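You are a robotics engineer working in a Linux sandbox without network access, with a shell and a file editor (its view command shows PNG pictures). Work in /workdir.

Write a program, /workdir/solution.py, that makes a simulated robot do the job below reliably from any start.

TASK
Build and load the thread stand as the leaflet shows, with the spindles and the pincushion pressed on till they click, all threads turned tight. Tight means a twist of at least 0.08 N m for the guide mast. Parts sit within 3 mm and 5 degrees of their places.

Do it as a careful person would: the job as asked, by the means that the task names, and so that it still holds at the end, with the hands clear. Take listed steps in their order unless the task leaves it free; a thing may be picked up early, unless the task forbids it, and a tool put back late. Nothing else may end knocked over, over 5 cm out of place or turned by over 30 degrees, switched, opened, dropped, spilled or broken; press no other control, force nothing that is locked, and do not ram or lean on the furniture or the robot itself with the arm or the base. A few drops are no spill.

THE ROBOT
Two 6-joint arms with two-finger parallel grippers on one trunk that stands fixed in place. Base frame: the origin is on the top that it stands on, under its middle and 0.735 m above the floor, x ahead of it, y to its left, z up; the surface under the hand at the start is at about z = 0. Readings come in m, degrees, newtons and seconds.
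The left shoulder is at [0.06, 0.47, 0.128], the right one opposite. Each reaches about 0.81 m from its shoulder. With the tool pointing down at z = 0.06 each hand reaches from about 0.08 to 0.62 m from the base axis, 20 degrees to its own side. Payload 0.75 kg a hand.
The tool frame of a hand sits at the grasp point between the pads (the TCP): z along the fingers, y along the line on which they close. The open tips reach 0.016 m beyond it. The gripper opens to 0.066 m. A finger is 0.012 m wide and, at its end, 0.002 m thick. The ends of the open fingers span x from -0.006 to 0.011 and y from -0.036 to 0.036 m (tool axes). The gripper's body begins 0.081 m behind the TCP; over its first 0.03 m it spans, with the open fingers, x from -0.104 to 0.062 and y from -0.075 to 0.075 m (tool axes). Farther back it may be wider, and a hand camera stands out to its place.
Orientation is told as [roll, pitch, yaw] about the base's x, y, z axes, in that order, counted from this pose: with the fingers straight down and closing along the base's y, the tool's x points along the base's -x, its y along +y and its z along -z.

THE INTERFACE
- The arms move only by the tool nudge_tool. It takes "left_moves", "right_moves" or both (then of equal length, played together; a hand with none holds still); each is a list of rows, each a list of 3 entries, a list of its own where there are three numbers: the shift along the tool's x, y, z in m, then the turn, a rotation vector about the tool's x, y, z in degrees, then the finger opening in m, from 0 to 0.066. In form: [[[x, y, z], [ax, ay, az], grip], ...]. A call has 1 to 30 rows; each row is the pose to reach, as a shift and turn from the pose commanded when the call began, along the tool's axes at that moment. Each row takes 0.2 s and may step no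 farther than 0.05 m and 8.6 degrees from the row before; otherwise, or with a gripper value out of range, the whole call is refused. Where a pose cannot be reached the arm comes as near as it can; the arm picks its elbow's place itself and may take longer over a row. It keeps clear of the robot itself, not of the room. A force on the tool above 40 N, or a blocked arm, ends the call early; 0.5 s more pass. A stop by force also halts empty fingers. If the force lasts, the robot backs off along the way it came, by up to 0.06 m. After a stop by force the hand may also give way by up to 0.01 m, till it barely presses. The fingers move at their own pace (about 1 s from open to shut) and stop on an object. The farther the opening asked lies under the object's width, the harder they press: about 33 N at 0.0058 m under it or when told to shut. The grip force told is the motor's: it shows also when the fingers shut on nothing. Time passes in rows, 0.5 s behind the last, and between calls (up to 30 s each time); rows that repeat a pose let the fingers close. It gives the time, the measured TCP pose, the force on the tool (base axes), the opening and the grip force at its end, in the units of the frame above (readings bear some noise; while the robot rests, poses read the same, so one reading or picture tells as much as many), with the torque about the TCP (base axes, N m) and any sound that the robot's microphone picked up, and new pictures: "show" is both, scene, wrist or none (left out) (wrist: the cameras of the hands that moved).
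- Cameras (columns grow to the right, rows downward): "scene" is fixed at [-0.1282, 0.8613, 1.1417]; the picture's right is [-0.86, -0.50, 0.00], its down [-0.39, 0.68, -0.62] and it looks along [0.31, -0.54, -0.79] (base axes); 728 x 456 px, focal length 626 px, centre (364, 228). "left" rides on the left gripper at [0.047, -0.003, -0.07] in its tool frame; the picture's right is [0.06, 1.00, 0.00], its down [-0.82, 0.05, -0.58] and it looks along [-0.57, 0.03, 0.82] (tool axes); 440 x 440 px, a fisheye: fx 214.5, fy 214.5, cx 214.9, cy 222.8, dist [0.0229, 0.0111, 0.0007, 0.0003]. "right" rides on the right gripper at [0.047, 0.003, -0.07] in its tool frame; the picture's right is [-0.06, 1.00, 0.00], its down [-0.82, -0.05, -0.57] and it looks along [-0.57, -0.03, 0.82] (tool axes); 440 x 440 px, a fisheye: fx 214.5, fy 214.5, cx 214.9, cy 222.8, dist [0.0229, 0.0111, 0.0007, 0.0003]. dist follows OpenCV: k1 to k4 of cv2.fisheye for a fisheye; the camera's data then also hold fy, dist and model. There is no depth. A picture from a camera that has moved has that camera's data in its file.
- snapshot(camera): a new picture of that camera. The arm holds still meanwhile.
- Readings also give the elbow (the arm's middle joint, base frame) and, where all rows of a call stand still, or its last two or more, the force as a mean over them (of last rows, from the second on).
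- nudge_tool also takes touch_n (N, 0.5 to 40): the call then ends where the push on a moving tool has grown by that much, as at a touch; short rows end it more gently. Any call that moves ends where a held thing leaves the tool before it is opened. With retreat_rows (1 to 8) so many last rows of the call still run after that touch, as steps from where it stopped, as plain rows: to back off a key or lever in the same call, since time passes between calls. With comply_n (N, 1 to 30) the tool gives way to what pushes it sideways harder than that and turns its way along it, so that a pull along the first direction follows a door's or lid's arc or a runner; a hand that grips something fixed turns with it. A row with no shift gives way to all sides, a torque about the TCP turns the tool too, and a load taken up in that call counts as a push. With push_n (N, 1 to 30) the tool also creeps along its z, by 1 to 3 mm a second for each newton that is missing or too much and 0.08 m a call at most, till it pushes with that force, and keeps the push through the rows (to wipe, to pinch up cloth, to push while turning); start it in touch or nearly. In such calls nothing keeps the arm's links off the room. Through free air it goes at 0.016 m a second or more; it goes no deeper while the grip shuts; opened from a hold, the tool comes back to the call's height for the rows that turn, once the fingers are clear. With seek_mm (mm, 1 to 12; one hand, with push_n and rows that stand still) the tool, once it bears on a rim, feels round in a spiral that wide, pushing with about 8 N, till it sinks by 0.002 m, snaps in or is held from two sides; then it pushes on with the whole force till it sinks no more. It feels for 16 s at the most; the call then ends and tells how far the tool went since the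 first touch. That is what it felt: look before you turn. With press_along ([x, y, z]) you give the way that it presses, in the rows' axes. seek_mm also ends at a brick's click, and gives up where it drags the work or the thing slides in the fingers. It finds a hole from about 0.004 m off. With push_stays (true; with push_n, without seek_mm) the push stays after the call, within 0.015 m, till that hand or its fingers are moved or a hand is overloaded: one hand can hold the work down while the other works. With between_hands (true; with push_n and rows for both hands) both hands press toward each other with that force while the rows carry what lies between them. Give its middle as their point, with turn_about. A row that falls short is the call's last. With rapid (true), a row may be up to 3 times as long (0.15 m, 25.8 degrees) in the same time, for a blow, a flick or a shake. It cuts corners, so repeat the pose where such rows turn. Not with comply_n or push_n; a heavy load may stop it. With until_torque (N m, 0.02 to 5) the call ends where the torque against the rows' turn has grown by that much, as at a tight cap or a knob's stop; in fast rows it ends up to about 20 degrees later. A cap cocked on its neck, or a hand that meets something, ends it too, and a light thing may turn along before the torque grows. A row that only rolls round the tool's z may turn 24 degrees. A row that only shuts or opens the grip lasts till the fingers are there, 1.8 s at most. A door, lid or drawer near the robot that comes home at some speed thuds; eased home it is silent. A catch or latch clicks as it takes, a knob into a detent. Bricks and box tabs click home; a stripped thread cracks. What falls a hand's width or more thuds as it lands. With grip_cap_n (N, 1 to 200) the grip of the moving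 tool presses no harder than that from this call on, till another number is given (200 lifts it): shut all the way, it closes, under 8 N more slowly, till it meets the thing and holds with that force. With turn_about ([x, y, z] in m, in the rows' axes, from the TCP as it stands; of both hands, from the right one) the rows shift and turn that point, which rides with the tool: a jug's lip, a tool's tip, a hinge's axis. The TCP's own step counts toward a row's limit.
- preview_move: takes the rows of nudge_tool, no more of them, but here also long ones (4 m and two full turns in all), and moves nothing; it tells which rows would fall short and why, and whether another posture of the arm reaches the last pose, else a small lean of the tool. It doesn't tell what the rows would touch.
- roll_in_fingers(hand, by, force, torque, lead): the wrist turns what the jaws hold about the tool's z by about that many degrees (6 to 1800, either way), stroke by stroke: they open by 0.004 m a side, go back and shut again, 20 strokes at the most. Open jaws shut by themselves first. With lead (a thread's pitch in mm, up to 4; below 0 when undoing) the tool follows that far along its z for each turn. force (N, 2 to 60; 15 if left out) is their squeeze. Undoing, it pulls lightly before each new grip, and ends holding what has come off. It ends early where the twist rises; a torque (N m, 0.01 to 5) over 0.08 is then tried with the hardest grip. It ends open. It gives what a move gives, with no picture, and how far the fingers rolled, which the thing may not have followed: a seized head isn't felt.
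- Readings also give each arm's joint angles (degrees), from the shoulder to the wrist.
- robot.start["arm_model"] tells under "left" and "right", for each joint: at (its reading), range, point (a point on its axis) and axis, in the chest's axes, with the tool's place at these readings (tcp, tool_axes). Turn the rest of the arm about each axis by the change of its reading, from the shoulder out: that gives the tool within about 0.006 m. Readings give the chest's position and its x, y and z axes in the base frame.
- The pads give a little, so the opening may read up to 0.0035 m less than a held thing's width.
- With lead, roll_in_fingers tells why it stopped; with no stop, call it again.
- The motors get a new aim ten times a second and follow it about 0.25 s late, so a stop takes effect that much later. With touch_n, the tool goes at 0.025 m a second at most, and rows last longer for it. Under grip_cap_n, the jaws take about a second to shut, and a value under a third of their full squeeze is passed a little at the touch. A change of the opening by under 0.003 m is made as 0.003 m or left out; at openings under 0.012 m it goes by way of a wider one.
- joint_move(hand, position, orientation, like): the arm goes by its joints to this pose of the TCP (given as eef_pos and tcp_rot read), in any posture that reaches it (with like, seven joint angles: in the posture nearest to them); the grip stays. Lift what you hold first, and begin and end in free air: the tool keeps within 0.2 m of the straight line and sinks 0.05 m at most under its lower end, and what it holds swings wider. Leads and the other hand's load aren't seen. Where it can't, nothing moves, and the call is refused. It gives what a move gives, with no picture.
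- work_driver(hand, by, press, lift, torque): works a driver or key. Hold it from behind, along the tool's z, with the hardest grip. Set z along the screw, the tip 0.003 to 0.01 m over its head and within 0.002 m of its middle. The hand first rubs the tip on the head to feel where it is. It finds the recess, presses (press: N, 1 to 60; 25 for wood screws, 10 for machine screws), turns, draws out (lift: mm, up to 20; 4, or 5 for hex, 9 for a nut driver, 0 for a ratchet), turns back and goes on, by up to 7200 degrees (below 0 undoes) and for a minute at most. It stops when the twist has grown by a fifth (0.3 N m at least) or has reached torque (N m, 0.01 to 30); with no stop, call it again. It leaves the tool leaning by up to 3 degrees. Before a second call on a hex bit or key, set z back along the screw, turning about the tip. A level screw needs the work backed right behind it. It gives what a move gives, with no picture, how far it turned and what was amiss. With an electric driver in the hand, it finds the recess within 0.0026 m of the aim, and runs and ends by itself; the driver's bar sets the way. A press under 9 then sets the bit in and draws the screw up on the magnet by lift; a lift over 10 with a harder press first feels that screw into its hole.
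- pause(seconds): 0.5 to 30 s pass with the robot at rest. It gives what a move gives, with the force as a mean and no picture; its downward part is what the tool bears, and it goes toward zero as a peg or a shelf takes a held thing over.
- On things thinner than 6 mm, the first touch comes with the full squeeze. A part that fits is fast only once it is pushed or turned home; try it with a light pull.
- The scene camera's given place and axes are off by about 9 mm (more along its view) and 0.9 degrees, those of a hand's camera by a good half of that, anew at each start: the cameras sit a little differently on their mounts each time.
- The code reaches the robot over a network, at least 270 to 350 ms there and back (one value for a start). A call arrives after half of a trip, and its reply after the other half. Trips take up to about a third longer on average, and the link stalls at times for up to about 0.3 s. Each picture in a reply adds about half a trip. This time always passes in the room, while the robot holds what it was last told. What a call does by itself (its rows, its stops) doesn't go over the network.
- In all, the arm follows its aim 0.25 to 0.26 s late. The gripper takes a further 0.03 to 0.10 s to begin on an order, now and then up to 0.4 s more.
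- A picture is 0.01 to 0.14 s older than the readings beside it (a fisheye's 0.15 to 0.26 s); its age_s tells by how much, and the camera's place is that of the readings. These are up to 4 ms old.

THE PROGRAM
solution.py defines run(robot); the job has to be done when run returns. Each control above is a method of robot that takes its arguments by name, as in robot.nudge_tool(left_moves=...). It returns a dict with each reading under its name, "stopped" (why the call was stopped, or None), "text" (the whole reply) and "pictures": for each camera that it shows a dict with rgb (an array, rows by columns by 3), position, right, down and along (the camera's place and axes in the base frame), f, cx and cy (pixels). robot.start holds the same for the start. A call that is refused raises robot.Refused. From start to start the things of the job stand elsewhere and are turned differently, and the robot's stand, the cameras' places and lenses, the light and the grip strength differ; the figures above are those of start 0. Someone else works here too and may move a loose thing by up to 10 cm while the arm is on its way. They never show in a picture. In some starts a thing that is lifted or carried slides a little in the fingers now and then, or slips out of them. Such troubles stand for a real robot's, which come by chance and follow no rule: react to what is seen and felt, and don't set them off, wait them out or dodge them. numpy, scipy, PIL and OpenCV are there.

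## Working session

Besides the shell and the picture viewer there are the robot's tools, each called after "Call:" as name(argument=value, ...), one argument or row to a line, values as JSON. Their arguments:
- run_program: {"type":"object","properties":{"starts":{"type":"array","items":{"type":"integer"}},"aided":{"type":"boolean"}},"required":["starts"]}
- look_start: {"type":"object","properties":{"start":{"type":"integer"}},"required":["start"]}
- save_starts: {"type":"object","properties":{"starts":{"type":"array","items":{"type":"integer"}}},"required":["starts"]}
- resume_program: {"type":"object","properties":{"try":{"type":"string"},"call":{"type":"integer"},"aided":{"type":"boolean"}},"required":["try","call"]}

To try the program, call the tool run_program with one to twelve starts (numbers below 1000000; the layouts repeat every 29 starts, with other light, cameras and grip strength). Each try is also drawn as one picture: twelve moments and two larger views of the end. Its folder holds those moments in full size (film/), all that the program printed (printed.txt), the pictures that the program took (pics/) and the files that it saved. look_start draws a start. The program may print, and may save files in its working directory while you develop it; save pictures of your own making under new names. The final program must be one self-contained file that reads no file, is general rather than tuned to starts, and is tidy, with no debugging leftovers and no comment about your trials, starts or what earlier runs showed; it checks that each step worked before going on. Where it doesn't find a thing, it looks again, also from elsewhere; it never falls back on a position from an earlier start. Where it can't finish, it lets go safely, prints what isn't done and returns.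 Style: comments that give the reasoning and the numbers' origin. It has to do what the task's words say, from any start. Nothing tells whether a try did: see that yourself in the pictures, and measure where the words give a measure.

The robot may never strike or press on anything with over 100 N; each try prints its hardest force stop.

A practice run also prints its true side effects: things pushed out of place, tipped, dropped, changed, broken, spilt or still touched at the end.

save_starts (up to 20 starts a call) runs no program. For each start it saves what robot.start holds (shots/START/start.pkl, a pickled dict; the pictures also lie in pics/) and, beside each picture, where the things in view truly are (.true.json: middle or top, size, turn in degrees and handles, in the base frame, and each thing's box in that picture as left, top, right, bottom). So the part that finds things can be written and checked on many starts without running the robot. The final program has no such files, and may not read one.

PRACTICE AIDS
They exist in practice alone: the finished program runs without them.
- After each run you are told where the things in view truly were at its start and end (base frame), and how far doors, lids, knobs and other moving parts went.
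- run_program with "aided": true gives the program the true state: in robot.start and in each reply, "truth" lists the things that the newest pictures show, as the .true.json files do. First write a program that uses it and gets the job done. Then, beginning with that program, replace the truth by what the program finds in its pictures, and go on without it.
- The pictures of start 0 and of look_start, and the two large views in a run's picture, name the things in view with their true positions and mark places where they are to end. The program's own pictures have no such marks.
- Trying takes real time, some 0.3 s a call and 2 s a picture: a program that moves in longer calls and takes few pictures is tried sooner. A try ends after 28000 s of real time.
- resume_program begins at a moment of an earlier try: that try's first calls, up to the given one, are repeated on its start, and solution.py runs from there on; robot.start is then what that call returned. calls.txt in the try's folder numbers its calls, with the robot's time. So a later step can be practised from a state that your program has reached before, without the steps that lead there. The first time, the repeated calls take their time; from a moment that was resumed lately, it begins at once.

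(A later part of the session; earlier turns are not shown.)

```bash
cd /workdir && cat src/p5_parts.py src/p6_finding.py
```

```text
# ----------------------------------------------------------------------------
# The parts: their looks, their bulk and where to grip them. Sizes are in mm,
# measured in rectified pictures; a part's origin is the middle of its foot.
# ----------------------------------------------------------------------------
class Solid:
    """An upright cylinder (one half-width) or a box (two) between two heights, in mm."""

    def __init__(self, half, bottom, top, x=0, y=0):
        self.centre = MM * np.array([x, y, (bottom + top) / 2])
        self.half = MM * np.r_[half, (top - bottom) / 2]

    def distance(self, points):
        local = points - self.centre
        if len(self.half) == 2:
            local = np.stack([np.hypot(local[..., 0], local[..., 1]), local[..., 2]], -1)
        beyond = abs(local) - self.half
        return np.sqrt((np.maximum(beyond, 0) ** 2).sum(-1)) + np.minimum(beyond.max(-1), 0)

    def points(self, spacing):
        """Points on the surface, at most this far apart."""
        ticks = [np.linspace(-h, h, int(np.ceil(2 * h / spacing)) + 1) for h in self.half]
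        if len(self.half) == 2:
            count = max(8, int(2 * np.pi * self.half[0] / spacing))
            return np.vstack([ring_edge(self.centre + z * UP, self.half[0], DARKER, count)[:, :3]
                              for z in ticks[1]])
        grid = np.array(list(itertools.product(*ticks)))
        return self.centre + grid[(abs(grid) > self.half - 1e-9).any(1)]


# tone: (red - green) + i (blue - yellow) over the brightness, and how far its hue varies.
# look: the weights of red, green and blue whose sum rises from this colour to grey.
Colour = namedtuple("Colour", "tone spread look")
BLUE = Colour(-0.12 + 0.88j, 16 * DEG, (0.7, 0.35, -0.85, 0))
BEIGE = Colour(0.07 - 0.22j, 25 * DEG, (-0.9, 0, 0.9, 0))
PINK = Colour(0.9 - 0.03j, 14 * DEG, (-0.45, 0.8, -0.2, 0))
RED = Colour(1.12 - 0.5j, 11 * DEG, (-0.8, 0.2, 0.6, 0))
WOOD = Colour(0.22 - 0.40j, 25 * DEG, (-0.8, 0, 0.8, 0))
THREADS = {"blue": BLUE, "beige": BEIGE, "pink": PINK}  # the leaflet's order, toward the peg


class Kind:
    """grip: the height at which the pads hold it; width: what the opening then reads;
    rests: the tilts in degrees, other than upright, at which it can lie; round: whether
    it is the same from all sides."""

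    def __init__(self, name, outline, solids, colours=(), grip=0, width=0, rests=()):
        self.name, self.outline, self.solids, self.colours = name, outline, solids, colours
        self.grip, self.width, self.rests = MM * grip, MM * width, DEG * np.array(rests)
        self.points = np.vstack([solid.points(0.008) for solid in solids])
        self.middle = self.points[:, 2].max() / 2 * UP
        self.radius = np.hypot(*self.points[:, :2].T).max()
        self.round = all(len(solid.half) == 2 for solid in solids)
        # For colours to be looked up, a round part needs points on its end faces too.
        inner = [self.points * [part, part, 1] for part in ((1, 0.65) if self.round else (1,))]
        self.skin = np.vstack([points[abs(self.distance(points)) < MM] for points in inner])

    def distance(self, points):
        return np.min([solid.distance(points) for solid in self.solids], 0)


def block(half, height, holes=()):
    """The outline of a wooden block with holes (x, radius) along its middle."""
    rings = [ring_edge(MM * np.array([x, 0, height]), MM * radius, DARKER, int(3 * radius)) for x, radius in holes]
    return lambda eye: np.vstack([slab_edges(eye, MM * np.array(half), 0, MM * height,
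                                             WOOD.look, WOOD.look, 0.005), *rings])


def cone(colour):
    """The outline of a cone of thread on its white flange, and of the white tube that stands out of it."""
    thread = Round([(22, 5), (17.9, 61), (9.8, 64.5)], colour.look, [(25, 0.5, BRIGHTER)])
    tube = Round([(9.8, 64.5), (9.8, 69.7)], -np.array(colour.look), [(7.35, 69.7, DARKER)], spacing=2)
    foot = Round([(25, 0), (25, 4)], BRIGHTER, [(13, 0, DARKER)])

    def outline(eye):
        edges = np.vstack([thread.outline(eye), tube.outline(eye)])
        if eye[2] > 0.03:
            return edges
        # One that has fallen over shows its foot instead, and the flange and the thread hide what is behind them.
        over_flange = edges[:, :3] + (eye - edges[:, :3]) * (edges[:, 2] / (edges[:, 2] - min(eye[2], -MM)))[:, None]
        shown = (np.hypot(*over_flange[:, :2].T) > 0.025) | (eye[2] > 0)
        return np.vstack([edges[shown & (edges[:, 2] > MM) & ~thread.hides(edges[:, :3], eye)], foot.outline(eye)])

    return outline


MAST = Kind("mast",
            Round([(6.9, 0), (6.9, 134.6), (5.5, 136), (3.9, 136), (3.9, 147.8), (2.4, 149.3)], ANY_SHADE,
                  [(5.5, 136, ANY_SHADE), (2.4, 149.3, ANY_SHADE)], spacing=1.3).outline,
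            [Solid(7, 0, 136), Solid(3.9, 136, 149)], (), 82, 12.5, [90])
SPINDLE = Kind("spindle",
               Round([(3.8, 0), (3.8, 89), (2.8, 90)], ANY_SHADE, [(2.8, 90, ANY_SHADE)], spacing=0.8).outline,
               [Solid(3.8, 0, 90)], (), 38, 6.6, [90])
RODS = (MAST, SPINDLE)
HOLDER = Kind("cone holder",
              Round([(18, 0), (18, 3.5), (11.8, 3.5), (8.3, 29.8)], BRIGHTER,
                    [(4.4, 29.8, DARKER), (8.3, 29.8, ANY_SHADE)], spacing=2).outline,
              [Solid(18, 0, 4), Solid(11.5, 4, 16), Solid(10, 16, 30)], (), 18, 19.5, [107, 180])
CUSHION = Kind("pincushion",
               Round([(15.1, 0), (15.1, 10), (14, 10)]
                     + [(16.5 * np.cos(angle), 16.5 + 12 * np.sin(angle)) for angle in np.linspace(-0.3, 1.4, 7)],
                     RED.look, [(4, 0, DARKER), (15.1, 0, WOOD.look)]).outline,
               [Solid(15.1, 0, 11), Solid(16.5, 11, 23), Solid(11, 23, 28)], (WOOD, RED), 17, 32, [83, 180])
CONES = [Kind(name + " cone", cone(colour),
              [Solid(25, 0, 5), Solid(22, 5, 35), Solid(20, 35, 63), Solid(10, 63, 70)],
              (colour,), 45, 36, [97]) for name, colour in THREADS.items()]
BOBBINS = [Kind(name + " bobbin", Round([(12.6, 0), (12.6, 11)], colour.look, [(2.9, 11, DARKER)]).outline,
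                [Solid(12.6, 0, 11)], (colour,), 8, 24.1, [90]) for name, colour in THREADS.items()]
BAR = Kind("guide bar", block((122, 10), 9, [(-110, 4.6), (-68, 2.3), (0, 2.3), (68, 2.3), (110, 4.6)]), [Solid((122, 10), 0, 9)], (WOOD,), 6.5, 19)
RACK = Kind("rack", block((114, 30), 24), [Solid((114, 30), 0, 24)], (WOOD,))
RACK_SLOTS = [(MAST, -0.09), (SPINDLE, -0.045), (SPINDLE, 0.0), (SPINDLE, 0.045), (MAST, 0.09)]
RACK_FLOOR = 0.004  # the height at which the masts and spindles stand in the rack
PLATE = Kind("base", plate_outline,
             [Solid(PLATE_HALF / MM, 0, 14), Solid(4, 14, 23, *PEG[:2] / MM),
              *[Solid(3, 14, 23, *stud[:2] / MM) for stud in STUDS],
              *[Solid(2.5, 14, 30, *pin[:2] / MM) for pin in PINS]])
# The leaflet's easel, from the middle of its foot up its slope, and the robot's own post and feet.
EASEL = Kind("easel", None, [Solid((215, 15), -10, 305, 0, 15)])
POST = Kind("post", None, [Solid(54, 0, 50), Solid(48, 50, 75), Solid(36, 75, 125), Solid((60, 22), 125, 450, -40)])
FOOT = Kind("arm's foot", None, [Solid(112, 0, 50)])
# The hand in the tool's frame, from the task's figures and pictures of one hand by the other:
# the fingers' rail, the motor, the fisheye, the second camera, the wrist and, roughly, the fingers.
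HAND = Kind("hand", None, [Solid((22, 76), -108, -72), Solid((32, 30), -200, -108, -3), Solid((20, 11), -93, -70, 42),
                           Solid((35, 23), -135, -82, -70), Solid((45, 45), -230, -135), Solid((25, 45), -72, 16)])


class Thing:
    def __init__(self, kind, where):
        self.kind, self.pose = kind, where
        self.carrier = self.seat = None  # the plate or the rack, and its pose on that
        self.in_hand = self.doubt = None  # while it is held: its pose in the tool's frame, and the covariance

    @property
    def middle(self):
        return apply(self.pose, self.kind.middle)

    @property
    def points(self):
        return apply(self.pose, self.kind.points)

    @property
    def tilt(self):
        return angle_between(self.pose[:3, 2], UP)

    def distance(self, points):
        return self.kind.distance(apply(inverse(self.pose), points))


# ----------------------------------------------------------------------------
# Finding things. Where the pictures, laid out on a level plane, agree on a
# part's colour, its outline is tried in each way in which it can lie.
# ----------------------------------------------------------------------------
CELL = 0.0025
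TABLE = np.stack(np.meshgrid(np.arange(TABLE_NEAR, 0.8, CELL), np.arange(-0.6, 0.65, CELL), indexing="ij"), -1)


def from_above(views, height, feature):
    """The mean of feature(view), a picture, over the views, as laid out on a level plane.
    A view counts the more, the nearer it is. Gives also the sum of the weights."""
    points = np.dstack([TABLE, np.full(TABLE.shape[:2], height)])
    total, weights = 0, 1e-3
    for view in views:
        pixels = view.pixels(points).astype(np.float32)
        weight = view.shows(pixels) * (0.3 / np.linalg.norm(points - view.camera[:3, 3], axis=-1)) ** 2
        total = total + weight * cv2.remap(np.float32(feature(view)), pixels, None, cv2.INTER_LINEAR)
        weights = weights + weight
    return total / weights, weights


def votes_for(views, height, feature):
    """The same mean, but less where the views are few or far."""
    mean, weights = from_above(views, height, feature)
    return mean * weights / (weights + 0.3)


def best_rectangle(image, half, rim, yaws):
    """x, y and yaw of the rectangle in which the image stands out most from a rim round it."""
    size = int((norm(half) + 2 * rim) / CELL)
    grid = CELL * np.mgrid[-size:size + 1, -size:size + 1].transpose(1, 2, 0)
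    found = []
    for yaw in yaws:
        beyond = (abs(grid @ about_z(yaw)[:2, :2]) - half).max(-1)
        inner, outer = (-rim < beyond) & (beyond < 0), (0 < beyond) & (beyond < rim)
        score = cv2.filter2D(image, -1, inner / inner.sum() - outer / outer.sum(),
                             borderType=cv2.BORDER_REPLICATE)
        found.append((score.max(), *TABLE.reshape(-1, 2)[score.argmax()], yaw))
    return np.array(max(found)[1:])


def logarithm(view):
    return np.log(cv2.GaussianBlur(np.float32(view.rgb), (0, 0), 0.7) + 6)


def darkness(view):
    level = logarithm(view).mean(2)
    return np.clip(np.percentile(level[view.free > 0], 90) - level, 0, 0.6)


def plate_tint(view):
    tint = logarithm(view) @ [-1, 0.5, 0.5]
    return np.clip(tint - np.median(tint[view.free > 0]), -0.05, 0.25)


def likeness(rgb, colour):
    """From 0 to 1 for each white-balanced pixel: how much it is of this colour."""
    red, green, blue = np.moveaxis(rgb, -1, 0)
    tone = (red - green + 1j * (blue - (red + green) / 2)) / ((red + green + blue) / 3 + 8) / colour.tone
    return np.clip(abs(tone) / 0.3 - 1, 0, 1) * np.exp(-0.5 * (np.angle(tone) / colour.spread) ** 2)


def spots(view, size, operation):
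    """How much darker (black hat) or brighter (top hat) than round about the things are that
    are narrower than size px in every direction; edges and stripes don't count."""
    level, line = logarithm(view).min(2), np.eye(size, dtype=np.uint8)
    lines = np.ones((1, size), np.uint8), np.ones((size, 1), np.uint8), line, line[::-1].copy()
    return np.min([cv2.morphologyEx(level, operation, line) for line in lines], 0)


def ridges(view):
    """From 0 to 1: how much a pixel is on a narrow bright streak, as the sheen along a lying rod is."""
    disc = cv2.getStructuringElement(cv2.MORPH_ELLIPSE, (17, 17))
    return np.clip(5 * cv2.morphologyEx(logarithm(view).min(2), cv2.MORPH_TOPHAT, disc) - 0.25, 0, 1)


def plumb_lines(view):
    """From 0 to 1: how near a pixel is to an edge that runs toward the point right under the camera."""
    level, (rows, columns) = logarithm(view).mean(2), np.indices(view.free.shape)
    slope = gaussian_filter(level, 0.6, order=(0, 1)) + 1j * gaussian_filter(level, 0.6, order=(1, 0))
    bearing = np.angle(columns + 1j * rows - view.pixels(view.camera[:3, 3] - UP) @ [1, 1j])
    across = -((slope / np.exp(1j * bearing)) ** 2).real
    return gaussian_filter(np.tanh(np.sqrt(np.maximum(across, 0)) / (1.5 * EDGE_FLOOR)), 2.5)


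def streak_merits(kind, views, poses):
    """For each pose of a lying rod: how much of its axis is on a streak, less how much is on one
    beside it and beyond its ends."""
    length, along = 2 * kind.middle[2], np.linspace(0.02, 0.98, 20)[:, None] * 2 * kind.middle
    zones = [np.vstack([along + side * aside * EY for side in (1, -1)]) for aside in (0.25 * kind.radius, kind.radius + 0.004)]
    zones.append(np.array([z * UP for beyond in (0.004, 0.008, 0.012) for z in (-beyond, length + beyond)]))
    totals, weights = np.zeros((2, 3, len(poses)))
    for view in views:
        picture, weight = ridges(view), (0.2 / norm(view.camera[:3, 3] - apply(poses[0], kind.middle))) ** 2
        for index, zone in enumerate(zones):
            pixels = np.float32(view.pixels(zone @ poses[:, :3, :3].transpose(0, 2, 1) + poses[:, None, :3, 3]))
            totals[index] += weight * (view.shows(pixels) * cv2.remap(picture, pixels, None, cv2.INTER_LINEAR)).mean(1)
            weights[index] += weight * view.shows(pixels).mean(1)
    return [1, -0.7, -0.4] @ (totals / (weights + 0.05))


def evidence(kind, view):
    if kind.colours:
        rgb = cv2.GaussianBlur(np.float32(view.rgb / view.white), (0, 0), 0.8)
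        return np.max([likeness(rgb, colour) for colour in kind.colours], 0)
    # A white holder is bright on the mat; on the white table, only its dark bore gives it away.
    amid_white = cv2.erode(darkness(view), np.ones((13, 13))) < 0.3
    bore = cv2.dilate(spots(view, 13, cv2.MORPH_BLACKHAT) * amid_white, np.ones((5, 5)))
    return 3 * (np.clip(bore - 0.1, 0, 0.3) + np.clip(spots(view, 35, cv2.MORPH_TOPHAT) - 0.3, 0, 0.1))


def masked(view, things):
    """A copy of the view without what these things cover."""
    view = copy.copy(view)
    view.free = view.free.copy()
    for thing in things:
        view.cover(thing.points)
    return view


def views_of(point, views, things, count=4):
    """The nearest views that show a point, without what stands before it."""
    found = []
    for view in sorted(views, key=lambda view: norm(view.camera[:3, 3] - point)):
        eye = view.camera[:3, 3]
        if len(found) < count and view.shows(view.pixels(point)):
            ray = np.linspace(point, eye, 40)[1:]
            found.append(masked(view, [thing for thing in things if thing.kind not in (PLATE, EASEL)
                                       and 0 < thing.distance(ray).argmin() and thing.distance(ray).min() < 0.15]))
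    return found


def colour_match(kind, views, where):
    """How well the side of a part that faces the cameras shows its colours, from 0 to 1. Of two
    colours, the second begins 10.5 mm above the foot, as on the pincushion; each has to be there."""
< truncated lines 285-289 >
...dle)[:, None] + np.linspace(0, 2 * kind.radius, 24)[:, None] * toward
        inside = np.cumsum(kind.distance(rays) < 0.001, 1).argmax(1)
        points = rays[np.arange(len(rays)), inside][inside < 8]
        pixels = view.pixels(apply(where, points))
        counted = view.shows(pixels) & ((kind not in CONES) | (points[:, 2] > 0.005))  # a cone's flange is white
        if counted.any():
            rgb, zone = view.colours(pixels[counted]) / view.white, (points[counted, 2] > 0.0105) * (len(kind.colours) - 1)
            matches += list(np.choose(zone, [likeness(rgb, colour) for colour in kind.colours]))
            zones += list(zone)
    if not zones:
        return 0.0
    counts = np.bincount(zones)
    return (np.bincount(zones, matches) / (counts + 1))[counts >= 0.3 * counts.max()].min()


def fit_pose(kind, views, where, shift, rise, tilt, spin=0.0):
    """The part's pose near a guess that is so uncertain, and its merit from 0 to 1: the
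    share of its edges that is found, lessened if its colour is missing."""
    if not views:
        return where, 0.0
    spread, middle = np.r_[shift, shift, rise, tilt, tilt, spin], apply(where, kind.middle)
    cameras = [inverse(view.camera) for view in views]

    def part_at(z):
        step = spread * z[:6]
        return pose(middle + step[:3], where[:3, :3] @ turn(step[3:])) @ pose(-kind.middle)

    def place(z):
        # Each picture may be off by about a pixel against the others.
        part, slips = part_at(z), 0.2 * DEG * z[6:].reshape(-1, 2)
        return [pose(rotation=turn([*slip, 0])) @ camera @ part for slip, camera in zip(slips, cameras)]

    def merit_of(fit):  # a few edge points, or a pose far from the guess, prove little
        return fit.found.sum() / (fit.seen.sum() + 12) - 0.01 * max(0, fit.z[:6] @ fit.z[:6] - 8)

    fit = fit_outlines([(view, kind.outline) for view in views], place, 6 + 2 * len(views))
    merit = merit_of(fit)
    if kind.colours and 0.2 < merit < 0.7:
        close = fit_outlines([(view, any_shade(kind.outline)) for view in views], place, len(fit.z), fit.z)
        if merit_of(close) - 0.1 > merit:  # it has more edges to choose from
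            fit, merit = close, merit_of(close) - 0.1
    if kind.colours:
        match = colour_match(kind, views, part_at(fit.z))
        if DEBUG: DEBUG(kind.name, 'tilt %.0f edges %.2f colour %.2f' % (angle_between(part_at(fit.z)[:3, 2], UP) / DEG, merit, match))
        merit *= min(1.0, 0.3 + 1.3 * match)  # bores and tubes take up a part of it
    return part_at(fit.z), merit


def plate_place(views):
    """x, y and yaw of the plate, from its tint; the wooden peg tells its ends apart."""
    x, y, yaw = best_rectangle(from_above(views, MAT_TOP + PLATE_TOP, plate_tint)[0],
                               PLATE_HALF, 0.02, DEG * np.arange(0, 180, 4))
    warmth = from_above(views, MAT_TOP + PLATE_TOP + 0.005, lambda view: evidence(CUSHION, view))[0]
    pegs = [apply(flat_pose(x, y, yaw + half_turn), PEG)[:2] for half_turn in (0, np.pi)]
    yaw += np.pi * np.argmax([warmth[np.linalg.norm(TABLE - peg, axis=-1) < 0.016].max(initial=0) for peg in pegs])
    return x, y, wrap(yaw)


def easel_pose(views, mat):
    """The easel stands 0.03 m behind the mat and leans back by 30 degrees. The dark panel
    of its leaflet lies 0.05 m up the slope and 0.1 m to the right of the middle."""
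    slope = mat @ pose((0, MAT_HALF[1] + 0.029, -MAT_TOP), turn(-30 * DEG * EX))
    along = np.arange(-0.15, 0.35, 0.004)
    points = apply(slope, np.stack(np.broadcast_arrays(along[:, None], 0, np.linspace(0.03, 0.07, 5)), -1))
    total, count = 0, 0.3
    for view in views:
        pixels = view.pixels(points).astype(np.float32)
        total = total + view.shows(pixels) * cv2.remap(darkness(view), pixels, None, cv2.INTER_LINEAR)
        count = count + view.shows(pixels)
    panel = along[gaussian_filter1d((total / count).mean(1), 10).argmax()]
    return slope @ pose((panel - 0.1, 0, 0))


SURE = 0.45  # a merit that wrong places stay well under
DEBUG = None


class Scene:
    """What is known to be on the table, apart from what the hands hold."""

    def __init__(self, calibration):
        self.calibration = calibration
        self.plate = Thing(PLATE, None)
        self.retries = 0  # how often the step at hand has failed
        self.things = [Thing(POST, np.eye(4))] + [Thing(FOOT, pose(shoulder * [1, 1, 0])) for shoulder in SHOULDER.values()]

    @property
    def mat(self):
        return self.calibration.frame("mat")

    def all(self, kind):
        return [thing for thing in self.things if thing.kind is kind]

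    def loose(self, kind):
        return [thing for thing in self.all(kind) if thing.carrier is not self.plate]

    def without(self, *left_out):
        return [thing for thing in self.things if thing not in left_out]

    def forget(self, thing):
        self.things = [other for other in self.things if thing not in (other, other.carrier)]

    def update(self):
        """Move the plate to where the filter has it, and all things along with their carriers."""
        self.plate.pose = self.calibration.frame("plate")
        for thing in self.things:
            if thing.carrier is not None:
                thing.pose = thing.carrier.pose @ thing.seat

    def landmarks(self, eye, mounted):
        """Outlines, in the plate's frame, of what an eye sees of those mounted parts that have no play.
        The more is mounted, the less shows of the plate itself."""
        for thing in mounted:
            if thing.kind not in (HOLDER, BAR, *CONES):
                edges = any_shade(thing.kind.outline)(apply(inverse(thing.pose), eye))
                if thing.kind in RODS:  # lower down, they mirror what is behind them
                    edges = edges[edges[:, 2] > 2 * thing.kind.middle[2] - 0.03]
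                # Points that lie within about 3 px of each other tell no more than one.
                edges = edges[np.unique(np.round(70 * unit(apply(thing.pose, edges[:, :3]) - eye)), True, axis=0)[1]]
                rays = np.linspace(apply(thing.pose, edges[:, :3]), eye, 60, axis=1)
                hidden = [other.distance(rays).min(1) < 0.002 for other in self.without(thing) if other.carrier is self.plate]
                edges = edges[~np.any(hidden + [np.zeros(len(edges))], 0)]
                edges[:, :3] += thing.seat[:3, 3]
                yield lambda _, edges=edges: edges

    def ground(self, points):
        """The height of the mat, or of the bare table, under points."""
        return MAT_TOP * (abs(apply(inverse(self.mat), points)[..., :2]) < MAT_HALF).all(-1)

    def on_table(self, points):
        """How far points are from the table's nearest edge."""
        left = TABLE_HALF[0] + apply(inverse(self.mat), points)[..., 0]
        return np.min([self.off_walls(points), left, points[..., 0] - TABLE_NEAR], 0)

    def off_walls(self, points):
        """How far points are from the walls, which stand along the table's right and far edges."""
        return (TABLE_HALF - apply(inverse(self.mat), points)[..., :2]).min(-1)

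    def levels(self, kind):
        """What a part can lie on: each a frame in its top face and its half sizes."""
        blocks = [(thing.pose, thing.kind.solids[0].half) for thing in self.all(PLATE) + self.all(RACK) if kind is not RACK]
        return [(self.mat, MAT_HALF)] + [(shifted(where, 2 * half[2] * UP), half[:2]) for where, half in blocks]

    def floor(self, kind, points):
        """The height of the topmost of these under points."""
        return np.max([top[2, 3] * (abs(apply(inverse(top), points)[..., :2]) < half).all(-1)
                       for top, half in self.levels(kind)], 0)

    def rested(self, kind, xy, rotation):
        """The pose of a part so turned, with its middle over xy, let down till it touches."""
        where = pose((*xy, 0), rotation) @ pose(-kind.middle)
        points = apply(where, kind.points)
        return shifted(where, (self.floor(kind, points) - points[:, 2]).max() * UP)

    def laid(self, kind, xy, heading):
        """The pose of a lying rod. Across an edge, it slopes so that its middle is lowest."""
        along, slopes = kind.middle[2] * np.linspace(-1, 1, 31), np.linspace(-0.4, 0.4, 81)
        floor = self.floor(kind, apply(flat_pose(*xy, heading), along[:, None] * EX))
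        heights = (floor - slopes[:, None] * along).max(1) + kind.radius
        rotation = about_z(heading) @ about_y(np.arctan2(1, slopes[heights.argmin()]))
        return pose((*xy, heights.min()), rotation) @ pose(-kind.middle)

    def follow_streak(self, kind, views, xy, heading):
        """The (merit, pose) of a rod that lies about so. Its edges mirror the ground, so its sheen has to do."""
        for step in (0.003, 0.001):
            trials = [self.laid(kind, xy + about_z(heading)[:2, :2] @ [1.5 * along, aside], heading + 12 * turned)
                      for along, aside, turned in step * np.mgrid[-3:4, -3:4, -3:4].reshape(3, -1).T]
            merits = streak_merits(kind, views, np.array(trials))
            where = trials[merits.argmax()]
            xy, heading = apply(where, kind.middle)[:2], np.arctan2(where[1, 2], where[0, 2])
        return merits.max() - 0.05, where  # other streaks reach 0.5

    def lying(self, kind, xy, yaw=0.0):
        """The ways in which a part can lie at a place, the likeliest first: each a pose, how
        uncertain its tilt is, and a handicap for the freedom that this gives the fit."""
        flat = self.rested(kind, xy, about_z(yaw))
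        yield flat, 0.5 * DEG, 0.0
        for (top, half), axis in itertools.product(self.levels(kind), (0, 1)):
            local = apply(inverse(top) @ flat, kind.points)
            sign = np.sign(local[:, axis].mean())
            beyond = sign * local[:, axis] - half[axis]
            if beyond.min() < 0.005 and beyond.mean() > -0.006 and abs(local[:, 1 - axis]).min() < half[1 - axis]:
                # With its middle past an edge, it tips over that edge till its far side lands.
                for reach in beyond.max() + np.array([-0.003, 0.003]):
                    slope = np.arcsin(min(0.7, MAT_TOP / max(reach, MM)))
                    tipped = turn(slope * sign * np.cross(UP, top[:3, axis])) @ about_z(yaw)
                    yield self.rested(kind, xy, tipped), 0.2 * slope + DEG, 0.03
        for tilt in kind.rests if kind not in RODS else ():
            for heading in np.arange(0, 2 * np.pi, np.pi / 6) if tilt < 3 else [0]:
                yield self.rested(kind, xy, about_z(heading) @ about_y(tilt)), (9 if tilt < 3 else 2) * DEG, 0.06

    def identify(self, kind, views, xy, shift, yaw=0.0, last=None):
        """The best of the ways in which a part can lie near xy, or lay when last seen: (merit, pose)."""
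        if kind in RODS and last is not None and last[2, 2] < 0.5:
            return self.follow_streak(kind, views, xy, np.arctan2(last[1, 2], last[0, 2]))
        best, spin = (-1.0, None), 0 if kind.round else 2 * DEG
        guesses = list(self.lying(kind, xy, yaw))
        if last is not None and angle_between(last[:3, 2], UP) > 2 * DEG:
            guesses.insert(0, (self.rested(kind, xy, last[:3, :3]), 2 * DEG, 0.01))
        for guess, tilt, handicap in guesses:
            if best[0] < 0.85 - 2 * handicap:
                where, merit = fit_pose(kind, views, guess, shift, 0.0007 + 0.02 * tilt, tilt, spin)
                if not handicap:  # it stands flat, which tells its height and tilt better than a picture
                    where = self.rested(kind, apply(where, kind.middle)[:2], about_z(yaw_of(where)))
                best = max(best, (merit - handicap, where), key=lambda entry: entry[0])
        return best

    def open_to(self, margin):
        """Which cells of the table have nothing known standing on them or within this margin."""
        points = np.dstack([TABLE, np.full(TABLE.shape[:2], 0.04)])
        return (self.on_table(points) > 0.025) & np.all([thing.distance(points) > margin for thing in self.things], 0)

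    def find_lying(self, kind, views, known):
        """The best few places, as (merit, pose), for a rod that has fallen over."""
        points, found = np.dstack([TABLE, np.zeros(TABLE.shape[:2])]), []
        votes = votes_for([masked(view, known) for view in views], self.floor(kind, points) + kind.radius, ridges)
        votes *= self.open_to(0)
        for _ in range(3):
            *xy, heading = best_rectangle(votes, np.r_[kind.middle[2], kind.radius], 0.008, DEG * np.arange(0, 180, 4))
            near = views_of(np.r_[xy, 0.02], views, known)
            merit, where = self.follow_streak(kind, near, xy, heading)
            # A mast's ends differ in their edges; a spindle's are alike.
            ways = where, where @ pose(2 * kind.middle, turn(np.pi * EX))
            found.append((merit, max(ways, key=lambda way: fit_pose(kind, near, way, 0.002, 0.001, 1.5 * DEG)[1])))
            votes[kind.distance(apply(inverse(self.laid(kind, xy, heading)), points) * [0, 1, 1]) < 0.01] = 0
        return found

    def find(self, kind, views, count=1):
        """The best few places, as (merit, pose), for parts of a kind that are not known yet."""
        height = 0.034 if kind is HOLDER else MAT_TOP + kind.middle[2]
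        known = [thing for thing in self.things if thing.kind not in (PLATE, POST, FOOT)]
        clear = [masked(view, known) for view in views]
        if kind in RODS:  # one that is dropped may also land on its foot
            votes = np.min([votes_for(clear, part * height, plumb_lines) for part in (0.4, 0.8, 1.3, 1.7)], 0)
            found, tries, size = self.find_lying(kind, views, known), 8, 0.011
        else:
            votes, found, tries, size = votes_for(clear, height, lambda view: evidence(kind, view)), [], count + 3, kind.radius
        if not kind.round:
            *xy, yaw = best_rectangle(votes, kind.solids[0].half[:2], 0.02, DEG * np.arange(0, 180, 3))
            return [self.identify(kind, views_of(np.r_[xy, height], views, known), xy, 0.005, yaw)]
        inner, outer = (cv2.GaussianBlur(votes, (0, 0), part * size / CELL) for part in (0.28, 1.0))
        votes = (inner - outer) * self.open_to(0.2 * size)
        while tries and sum(merit > SURE + 0.2 * (kind in RODS) for merit, _ in found) < count and votes.max() > 0.1:
            xy = TABLE.reshape(-1, 2)[votes.argmax()]
            merit, where = self.identify(kind, views_of(np.r_[xy, height], views, known, 3), xy, 0.3 * size)
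            if DEBUG: DEBUG('==', kind.name, xy / MM, votes.max(), merit)
            votes[np.linalg.norm(TABLE - xy, axis=-1) < 1.7 * size] = 0
            if all(norm(apply(where, kind.middle) - apply(other, kind.middle)) > 0.02 for _, other in found):
                found, tries = found + [(merit, where)], tries - 1
        return sorted(found, key=lambda entry: -entry[0])[:count]
```

```bash
cd /workdir && cat src/p7_planning.py
```

```text
# ----------------------------------------------------------------------------
# Planning: which poses suit an arm, and how far the hand keeps from things.
# ----------------------------------------------------------------------------
HAND_BODY = np.vstack([solid.points(0.018) for solid in HAND.solids[:-1]])
# A finger's cross-section at some z: x from and to, y (outward from the pad's face) from and to.
FINGER_SECTIONS = np.array([(-72, -20, 20, 5, 29), (-55, -27, 29, 5, 29), (-40, -22, 24, 4, 26), (16, -3, 9, 0, 2)])
FINGER = MM * np.array([(x, y, z) for z in (16, 12, 7, 1, -6, -14, -23, -33, -44, -55, -68)
                        for section in [[np.interp(z, FINGER_SECTIONS[:, 0], c) for c in FINGER_SECTIONS.T[1:]]]
                        for x in np.linspace(*section[:2], 3 if z > 0 else 5) for y in section[2:]])
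LOOSE_TOP = 0.095  # over the tallest loose part, a cone on the mat
NEAR = 0.04  # what is farther off than this is of no concern
Bulk = namedtuple("Bulk", "points margins")


def bulk(opening=None, load=None):
    """Points on the hand, with its fingers if an opening is given, and on what it holds.
    Their margins allow for the gaps between them and for the errors of calibration."""
    parts = [(HAND_BODY, np.full(len(HAND_BODY), 0.008))]
    if opening is not None:
        parts += [((FINGER + opening / 2 * EY) * [1, side, 1], 0.002 + 0.04 * (0.016 - FINGER[:, 2])) for side in (1, -1)]
    if load is not None:
        parts += [(apply(load.in_hand, load.kind.points), np.full(len(load.kind.points), 0.003))]
    return Bulk(*map(np.concatenate, zip(*parts)))


def placed(tools, body):
    """The points of a bulk at each of these tool poses."""
    tools = np.asarray(tools)
    return body.points @ tools[:, :3, :3].transpose(0, 2, 1) + tools[:, None, :3, 3]


def lowest(tools, body):
    return placed(tools, body)[..., 2].min(1)


def clearance(scene, tools, body, things):
    """For each tool pose, how far the hand stays from the things and from the ground."""
    points = placed(tools, body)
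    margins = np.broadcast_to(body.margins, points.shape[:2])
    # A fingertip may all but graze the ground or the plate, so a gap to them counts fourfold.
    level_margins = 2.2 * (margins - 0.002)
    gaps = np.minimum(4 * (points[..., 2] - scene.ground(points) - level_margins), NEAR)
    gaps = np.minimum(gaps, scene.off_walls(points) - margins)
    for thing in things:
        corners = thing.points
        low, high = corners.min(0) - NEAR, corners.max(0) + NEAR
        near = points[..., 2] < high[2]
        near[near] = ((points[near] > low) & (points[near] < high)).all(1)
        local = apply(inverse(thing.pose), points[near])
        for solid in thing.kind.solids if len(local) else ():
            distance = solid.distance(local)
            gap = 4 * (distance - level_margins[near]) if solid is PLATE.solids[0] else distance - margins[near]
            gaps[near] = np.minimum(gaps[near], gap)
    return gaps.min(1)


# From the shoulder to the wrist. The stretched arm has 0.606 m, but the nearer it comes to that,
# the farther the play of its joints throws the tool.
FINE_SPAN, FULL_SPAN = 0.572, 0.59
# Farther back than this, the right upper arm meets the wall behind it.
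SHOULDER_LIMIT = {"left": -35 * DEG, "right": -12 * DEG}


def strain(hand, tool, limit=FULL_SPAN):
    """How ill a pose suits the arm: 0 at best, about 1 near a limit, infinite beyond it."""
    span = norm(tool[:3, 3] - HAND_LENGTH * tool[:3, 2] - SHOULDER[hand])
    if span > limit:
        return np.inf
    _, shoulder, _, roll, pitch, spin = joints_for(hand, tool) / DEG
    # With the forearm rolled by 90 degrees, the last four joints can't move the tool along its axis.
    if shoulder * DEG < SHOULDER_LIMIT[hand] or not 22 < pitch < 119 or abs(spin) > 165 or abs(roll) > 68:
        return np.inf
    return ((max(0, span - 0.5) / 0.065) ** 2 + (max(0, 45 - pitch) / 25) ** 2 + (min(0, shoulder + 5) / 30) ** 2
            + 0.5 * (roll / 80) ** 2 + 0.3 * (spin / 165) ** 2)


def crowding(gap):
    """The cost of a clearance: 0 from 12 mm on, infinite under 0."""
    return np.where(gap < 0, np.inf, 2 * np.maximum(0, 1 - gap / 0.012) ** 2)


def holding(height, lean, pad=PAD):
    """The tool's pose in the frame of a part that it holds at this height and lean."""
    return pose(height * UP, tool_axes(0, lean)) @ pose(-pad)


def best_station(scene, hand, tools, opening, rise, things, thing=None, limit=FULL_SPAN):
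    """Of these tool poses, the one that the hand can best come down to from rise m above,
    as (cost, index). Only the hand's body has to keep off the thing that it is about."""
    costs = np.array([strain(hand, tool, limit) if tool[2, 2] < -0.45 else np.inf for tool in tools])
    for index in np.flatnonzero(np.isfinite(costs)):
        lean = angle_between(tools[index][:3, 2], -UP)
        costs[index] += 0.3 * strain(hand, shifted(tools[index], rise * UP)) + (lean / (50 * DEG)) ** 2
        if scene.retries:  # each further try favours another side to come from
            costs[index] += 0.4 * (1 + np.cos(2 * yaw_of(tools[index]) + 2.4 * scene.retries))
    gaps = np.full(len(tools), NEAR)
    for height in np.linspace(0, rise, int(rise / 0.035) + 2):
        live = np.flatnonzero(np.isfinite(costs) & (gaps >= 0))
        if len(live):
            raised = pose(height * UP) @ np.asarray(tools)[live]
            gaps[live] = np.minimum(gaps[live], clearance(scene, raised, bulk(opening), things))
            if thing is not None and height == 0:
                gaps[live] = np.minimum(gaps[live], clearance(scene, raised, bulk(), [thing]))
    costs += crowding(gaps)
    return costs.min(), int(costs.argmin())


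def within_reach(hand, tool):
    """The pose, drawn toward the shoulder or pushed from it as far as the arm needs, or None."""
    outward = unit((tool[:3, 3] - SHOULDER[hand]) * [1, 1, 0])
    trials = (shifted(tool, shift * outward) for shift in sorted(np.linspace(-0.2, 0.2, 21), key=abs))
    return next((trial for trial in trials if strain(hand, trial) < np.inf), None)


def swing(hand, a, b, arch):
    """Rows from a to b along which every joint turns evenly, but for the forearm, which rises by arch on the way."""
    first, last = joints_for(hand, a), joints_for(hand, b)

    def poses(count):
        return [forward(hand, first + part * (last - first) - arch * np.sin(np.pi * part) * np.eye(6)[2])
                for part in np.linspace(0, 1, count)]

    rough = poses(9)
    twists = np.array([to_twist(inverse(p) @ q) for p, q in zip(rough, rough[1:])])
    count = 8 * max(np.linalg.norm(twists[:, :3], axis=1).max() / ROW_SHIFT,
                    np.linalg.norm(twists[:, 3:], axis=1).max() / ROW_TURN)
    return poses(int(count) + 2)[1:-1] + [b]


def route(scene, arm, goal, things):
    """Rows to a pose in free air: up, across and down. They keep 0.03 m from all things where
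    they can, as the arm cuts corners, and over the cones' height, as things may have been moved."""
    start, body = arm.tool, bulk(max(arm.grip, arm.width), arm.load)
    allowed = min(0.005, clearance(scene, [start, goal], body, things).min() - 0.002)

    def cost_of(path):
        gaps = clearance(scene, path, body, things)
        return 0.02 * len(path) + (np.maximum(0, 1 - gaps / 0.03) ** 2).sum() if gaps.min() >= allowed else np.inf

    def way_out(end, height, shifts):
        """The best straight way from an end of the route up to a height: (cost, its upper end)."""
        if end[2, 3] >= height and len(shifts) == 1:
            return 0.0, end
        tops = [within_reach(arm.hand, shifted(end, [*shift, max(0, height - end[2, 3])])) for shift in shifts]
        return min(((cost_of(between(end, top, 0.02)), top) for top in tops if top is not None),
                   key=lambda option: option[0], default=(np.inf, None))

    best = (np.inf, None)
    slanted = [0.08 * about_z(angle)[:2, 0] for angle in DEG * np.arange(0, 360, 45)]
    for shifts, arch in (([(0, 0)], 0), (slanted, 0), ([(0, 0)], 15 * DEG), ([(0, 0)], 30 * DEG)):
        for height in np.arange(min(start[2, 3], goal[2, 3]), 0.42, 0.035) if best[0] > 5 else ():
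            (rising, up), (sinking, over) = way_out(start, height, shifts), way_out(goal, height, shifts)
            if rising + sinking < best[0]:
                across = swing(arm.hand, up, over, arch)
                cost = rising + sinking + cost_of(across) + 0.3 * np.clip((LOOSE_TOP - lowest(across, body)) / 0.03, 0, 1).sum()
                if cost < best[0]:
                    best = cost, (between(start, up, 0.02, ROW_TURN) + [up] if up is not start else []) + across + (
                        [over] + between(over, goal, 0.015, ROW_TURN) if over is not goal else [])
    if best[1] is None:
        raise Trouble(f"the {arm.hand} hand has no free way")
    return best[1]


def viewpoint(scene, hand, point, earlier):
    """A pose from which the hand sees a point well and from elsewhere than the earlier eyes,
    as (cost, pose). It stays over the cones' height."""
    tools = [pose(point, tool_axes(yaw, lean)) @ pose((aside, 0, -distance))
             for yaw in DEG * np.arange(0, 360, 20) for lean in DEG * np.array([-40, -20, 0, 20])
             for distance in (0.14, 0.2) for aside in (0.0, 0.07)]
    tools = [tool for tool in tools if strain(hand, tool) < np.inf]
    if not tools:
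        return np.inf, None
    eyes = (tools @ scene.calibration.camera_in_tool(hand))[:, :3, 3]
    rays = np.linspace(point + 0.04 * unit(eyes - point), eyes, 30, axis=1)
    costs = (np.array([0.5 * strain(hand, tool) for tool in tools]) + 5 * np.linalg.norm(eyes - point, axis=1)
             + 3 * (1 - unit(eyes - point)[:, 2])
             + crowding(np.minimum(clearance(scene, tools, bulk(OPEN), scene.things) - 0.015,
                                   lowest(tools, bulk(OPEN)) - LOOSE_TOP)))
    for thing in scene.things:
        costs += thing.distance(rays).min(1) < 0.012
    if earlier:
        costs += 2 * np.maximum(0, 1 - np.linalg.norm(eyes[:, None] - earlier, axis=2).min(1) / 0.12)
    return costs.min(), tools[costs.argmin()]


def backdrops(scene, arm):
    """Poses, the best first, at which the camera sees the foot of what the hand holds against bare table."""
    foot, body = arm.load.in_hand[:3, 3], bulk(arm.width, arm.load)
    eye = scene.calibration.camera_in_tool(arm.hand)[:3, 3]
    spots = np.mgrid[0.1:0.72:0.04, -0.5:0.62:0.04, 0:1].reshape(3, -1).T
    bare = ((abs(apply(inverse(scene.mat), spots)[:, :2]) - MAT_HALF).max(1) > 0.025) & (scene.on_table(spots) > 0.05)
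    spots = spots[bare & (np.min([thing.distance(spots) for thing in scene.things], 0) > 0.03)]
    options = []
    for spot, yaw in itertools.product(spots, DEG * np.arange(-90, 91, 30)):
        rotation = about_z(yaw) @ arm.tool[:3, :3]
        ray = rotation @ (foot - eye)
        tool = pose(spot + ray * (LOOSE_TOP + 0.01) / min(ray[2], -0.01) - rotation @ foot, rotation)
        options.append((0.5 * strain(arm.hand, tool) + 5 * norm(tool[:3, 3] - arm.tool[:3, 3]) + 0.3 * abs(yaw), spot, tool))
    for cost, spot, tool in sorted(options, key=lambda option: option[0]):
        ray = np.linspace(spot, apply(tool, foot), 12)
        if (np.isfinite(cost) and min(thing.distance(ray).min() for thing in scene.things) > 0.02
                and clearance(scene, [tool], body, scene.things)[0] > 0.025):
            yield tool


def spun(kind, where):
    """The poses of a part that can't be told from this one."""
    return where @ np.array([pose(rotation=about_z(angle)) for angle in DEG * np.arange(0, 360, 10 if kind.round else 180)])


def turned_like(kind, where, hold, tool):
    """The tool's pose at this hold on a part, spun round it to be most like another pose."""
    rest = where[:3, :3].T @ tool[:3, :3] @ hold[:3, :3].T
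    angle = np.arctan2(rest[1, 0] - rest[0, 1], rest[0, 0] + rest[1, 1])
    return where @ pose(rotation=about_z(angle if kind.round else np.pi * round(angle / np.pi))) @ hold


PICK_GAP, RELEASE_GAP = 0.015, 0.009  # by how much the fingers open beyond a part's width
# where: the part's pose; rise: from how high it comes down; limit: of the arm's span there
Goal = namedtuple("Goal", "where rise limit")
Move = namedtuple("Move", "cost hand thing hold goal")
NO_MOVE = Move(np.inf, None, None, None, None)


def pick_rise(thing):
    return 0.053 if thing.kind is MAST else 0.075


def pick_opening(thing):
    if thing.kind is BAR:  # it can be taken only across, where the mat's edge may leave little room
        return BAR.width + RELEASE_GAP
    return min(OPEN, PICK_GAP + (thing.kind.width if thing.tilt < 50 * DEG else 2 * thing.kind.radius))


def pick_station(scene, hand, thing, hold):
    tools = spun(thing.kind, thing.pose) @ hold
    cost, index = best_station(scene, hand, tools, pick_opening(thing), pick_rise(thing), scene.without(thing), thing)
    return cost, tools[index]


def place_station(scene, hand, thing, hold, goal):
    tools = spun(thing.kind, goal.where) @ hold
    cost, index = best_station(scene, hand, tools, thing.kind.width + RELEASE_GAP, goal.rise,
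                               scene.without(thing), limit=goal.limit)
    return cost, tools[index]


def holds_of(kind, leans):
    # A mast is screwed on by rolling the wrist, so it has to lie on the wrist's axis.
    return [(3.0 * (kind is MAST and lean != 0), holding(kind.grip, lean * DEG, PAD * [0, 1, 1] if kind is MAST else PAD))
            for lean in leans]


def best_move(scene, thing, goals, penalties=None):
    """The hand, the hold and the goal with which a part is best taken and put down."""
    picks, best = [], NO_MOVE
    leans = range(-50, 51, 10) if thing.tilt < 50 * DEG else range(-150, 151, 5)
    for hand, (cost, hold) in itertools.product(SIDE, holds_of(thing.kind, leans)):
        cost += pick_station(scene, hand, thing, hold)[0]
        picks += [(cost, hand, hold)] * bool(np.isfinite(cost))
    picks.sort(key=lambda pick: pick[0])
    for goal, penalty in zip(goals, penalties or [0] * len(goals)):
        for cost, hand, hold in picks:
            if cost + penalty < best.cost - 0.3:
                cost += penalty + place_station(scene, hand, thing, hold, goal)[0]
                best = Move(cost, hand, thing, hold, goal) if cost < best.cost else best
    return best


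def discomfort(hand, xy):
    """0 in the ring round a shoulder in which its hand works best, 1 at 0.07 m outside of it."""
    return (np.maximum(0, abs(np.linalg.norm(xy - SHOULDER[hand][:2], axis=-1) - 0.39) - 0.09) / 0.07) ** 2


def free_spots(scene, thing, tilt, hands, keep_out):
    """Level places with room round them that these hands reach, as goals and their penalties."""
    kind, others, found = thing.kind, scene.without(thing) + list(keep_out), []
    grid = np.mgrid[0.12:0.53:0.02, -0.44:0.58:0.02].reshape(2, -1).T
    grid = grid[sum(discomfort(hand, grid) for hand in hands) < 6]
    for yaw in DEG * np.arange(0, 360 if tilt else 1 if kind.round else 180, 30 if tilt else 15):
        rotation = about_z(yaw) @ about_y(tilt)
        outline = cv2.convexHull(np.float32((kind.points - kind.middle) @ rotation[:2].T))[:, 0]
        rim = np.vstack([np.linspace(a, b, int(norm(b - a) / 0.02) + 1, False) for a, b in zip(outline, np.roll(outline, 1, 0))])
        points = np.dstack([grid[:, None] + rim + 0.008 * unit(rim), np.full((len(grid), len(rim)), 0.016)])
        floor = scene.ground(points)
        room = np.min([other.distance(points).min(1) for other in others], 0)
        costs = (sum(discomfort(hand, grid) for hand in hands) + 3 * np.maximum(0, 1 - room / 0.055) ** 2
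                 + 1.5 * np.linalg.norm(grid - thing.middle[:2], axis=1) + (floor[:, 0] == 0) * (2 if kind is HOLDER else 0.3))
        usable = (np.ptp(floor, axis=1) == 0) & (room > 0.008) & (scene.on_table(points).min(1) > 0.06)
        found += [(costs[i], grid[i], rotation) for i in np.flatnonzero(usable)]
    chosen = []
    for cost, xy, rotation in sorted(found, key=lambda spot: spot[0]):
        if len(chosen) < 16 and all(norm(xy - other) > 0.03 or other_rotation is not rotation for _, other, other_rotation in chosen):
            chosen.append((cost, xy, rotation))
    return [Goal(scene.rested(kind, xy, rotation), 0.06, FULL_SPAN) for _, xy, rotation in chosen], [cost for cost, _, _ in chosen]


# ----------------------------------------------------------------------------
# Where the base should stand. A mast can be screwed on only with the hand straight
# down, and only the left hand reaches the rack, so both studs have to be near it.
# ----------------------------------------------------------------------------
MOUNTS = np.array([*STUDS, PEG, *HOLES, *PINS])
PLATE_RIM = Solid(PLATE_HALF / MM, 10, 10).points(0.02)
# What two hands can pinch to slide the base: a place on it, the pads' height and the width.
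HANDLES = [(pin, 0.0105, 0.005) for pin in PINS[::2]] + [(stud, 0.0085, 0.006) for stud in STUDS] + [(PEG, 0.0085, 0.008)]
Slide = namedtuple("Slide", "path bent grips blockers")


def awkwardness(scene, where):
    """Under 1 where the whole job can be done with the base at this pose."""
    reach = np.linalg.norm(apply(where, MOUNTS)[:, :2] - SHOULDER["left"][:2], axis=1)
    inset = (MAT_HALF - abs(apply(inverse(scene.mat) @ where, MOUNTS)[:, :2])).min()
    room = min(thing.distance(apply(where, PLATE_RIM)).min() for thing in scene.all(RACK) + scene.all(EASEL))
    return ((max(0, reach[:2].max() - 0.49) / 0.025) ** 2 + (max(0, reach.max() - 0.52) / 0.04) ** 2
            + (max(0, 0.29 - reach.min()) / 0.05) ** 2 + (max(0, 0.006 - inset) / 0.008) ** 2
            + (max(0, 0.05 - room) / 0.03) ** 2)


def plate_path(start, end, bent, count):
    """A straight way, or one that is bent so as to begin along x and to end along y."""
    turned, shift = wrap(yaw_of(end) - yaw_of(start)), end[:2, 3] - start[:2, 3]
    return [flat_pose(*(start[:2, 3] + (part + bent * part * (1 - part) * np.array([1, -1])) * shift),
                      yaw_of(start) + part * turned, MAT_TOP) for part in np.linspace(0, 1, count)]


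def in_the_way(scene, path):
    """The things that the base would touch along a path, or stand too near to at its end."""
    found, back = [], np.array([inverse(where) for where in path])
    for thing in scene.things:
        if thing.kind is not PLATE and thing.carrier is None and norm(thing.middle - path[0][:3, 3]) < 0.7:
            points = thing.points
            points = points[points[:, 2] < 0.06][::2]
            local = np.einsum("pij,nj->pni", back[:, :2, :3], points) + back[:, None, :2, 3]
            gaps = np.linalg.norm(np.maximum(abs(local) - PLATE_HALF, 0), axis=-1).min(1)
            if gaps.min() < min(0.012, gaps[0] - 0.002) or gaps[-1] < 0.025:
                found.append(thing)
    return found


def best_slide(scene):
    """The slide that brings the base to a good place with the least turning and clearing."""
    start, options = scene.plate.pose, []
    for x, y, yaw in itertools.product(np.arange(0.24, 0.42, 0.012), np.arange(0.0, 0.32, 0.016), DEG * np.arange(0, 360, 15)):
        end, turned = flat_pose(x, y, yaw, MAT_TOP), abs(wrap(yaw - yaw_of(start)))
        if turned < 110 * DEG and np.linalg.norm(apply(end, STUDS)[:, :2] - SHOULDER["left"][:2], axis=1).max() < 0.56:
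            options.append((4 * awkwardness(scene, end) + 1.5 * turned + 5 * norm(end[:3, 3] - start[:3, 3]), end))
    ranked = []
    for cost, end in sorted(options, key=lambda option: option[0])[:300]:
        for bent in (False, True):
            path = plate_path(start, end, bent, 7)
            blockers = in_the_way(scene, path)
            if not any(thing.kind in (RACK, EASEL, POST, FOOT) for thing in blockers):
                clearing = sum(1.0 if thing.kind.round else 1.5 for thing in blockers)
                ranked.append((cost + 0.2 * bent + clearing, Slide(path, bent, None, blockers)))
    best = (np.inf, None)
    for cost, slide in sorted(ranked, key=lambda option: option[0])[:50]:
        if cost < best[0] - 1.5:
            effort, grips = best_grips(scene, slide.path, scene.without(*slide.blockers))
            best = (cost + effort, slide._replace(grips=grips)) if cost + effort < best[0] else best
    if best[1] is None:
        raise Trouble("the base can't be slid to where the left hand reaches both studs")
    return best[1]


def best_grips(scene, path, things):
    """For each hand a handle's width and the tool's pose in the plate's frame, such that both
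    can follow the path; with the cost of that."""
    taken = [thing.seat[:2, 3] for thing in things if thing.carrier is scene.plate]
    riding = [thing for thing in things if scene.plate in (thing, thing.carrier)]
    standing, choices = [thing for thing in things if thing not in riding], {}
    for hand in SIDE:
        choices[hand] = []
        for place, height, width in HANDLES:
            if all(norm(place[:2] - xy) > 0.01 for xy in taken):
                holds = [pose(place, about_z(spin)) @ holding(height, lean) for spin in DEG * np.arange(0, 360, 30)
                         for lean in DEG * np.array([-15, 0, 15, 30])]
                costs = np.array([max(strain(hand, where @ hold) for where in path[::3]) + 1 + hold[2, 2] for hold in holds])
                for index in np.argsort(costs)[:6]:
                    if np.isfinite(costs[index]):
                        tools, body = [where @ holds[index] for where in path], bulk(width + PICK_GAP)
                        gap = min(clearance(scene, tools, body, standing).min(), 0.006 + clearance(scene, tools[:1], body, riding)[0])
                        hover = max(strain(hand, shifted(tool, 0.06 * UP)) for tool in tools[::6])
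                        choices[hand].append((costs[index] + crowding(gap) + 0.2 * hover, width, holds[index]))
    best = (np.inf, None)
    for left, right in itertools.product(choices["left"], choices["right"]):
        if left[0] + right[0] < best[0] and hands_apart([where @ left[2] for where in path[::3]], [where @ right[2] for where in path[::3]]):
            best = left[0] + right[0], {"left": left[1:], "right": right[1:]}
    return best


def hands_apart(lefts, rights):
    """The robot stops its hands about 0.15 m apart, and the arms must not cross."""
    for left, right in zip(lefts, rights):
        wrists = apply(left, -HAND_LENGTH * UP) - apply(right, -HAND_LENGTH * UP)
        if (norm(left[:3, 3] - right[:3, 3]) < 0.165 or norm(wrists) < 0.21 or wrists[1] < 0.08
                or Thing(HAND, right).distance(apply(left, HAND_BODY)).min() < 0.045):
            return False
    return True
```

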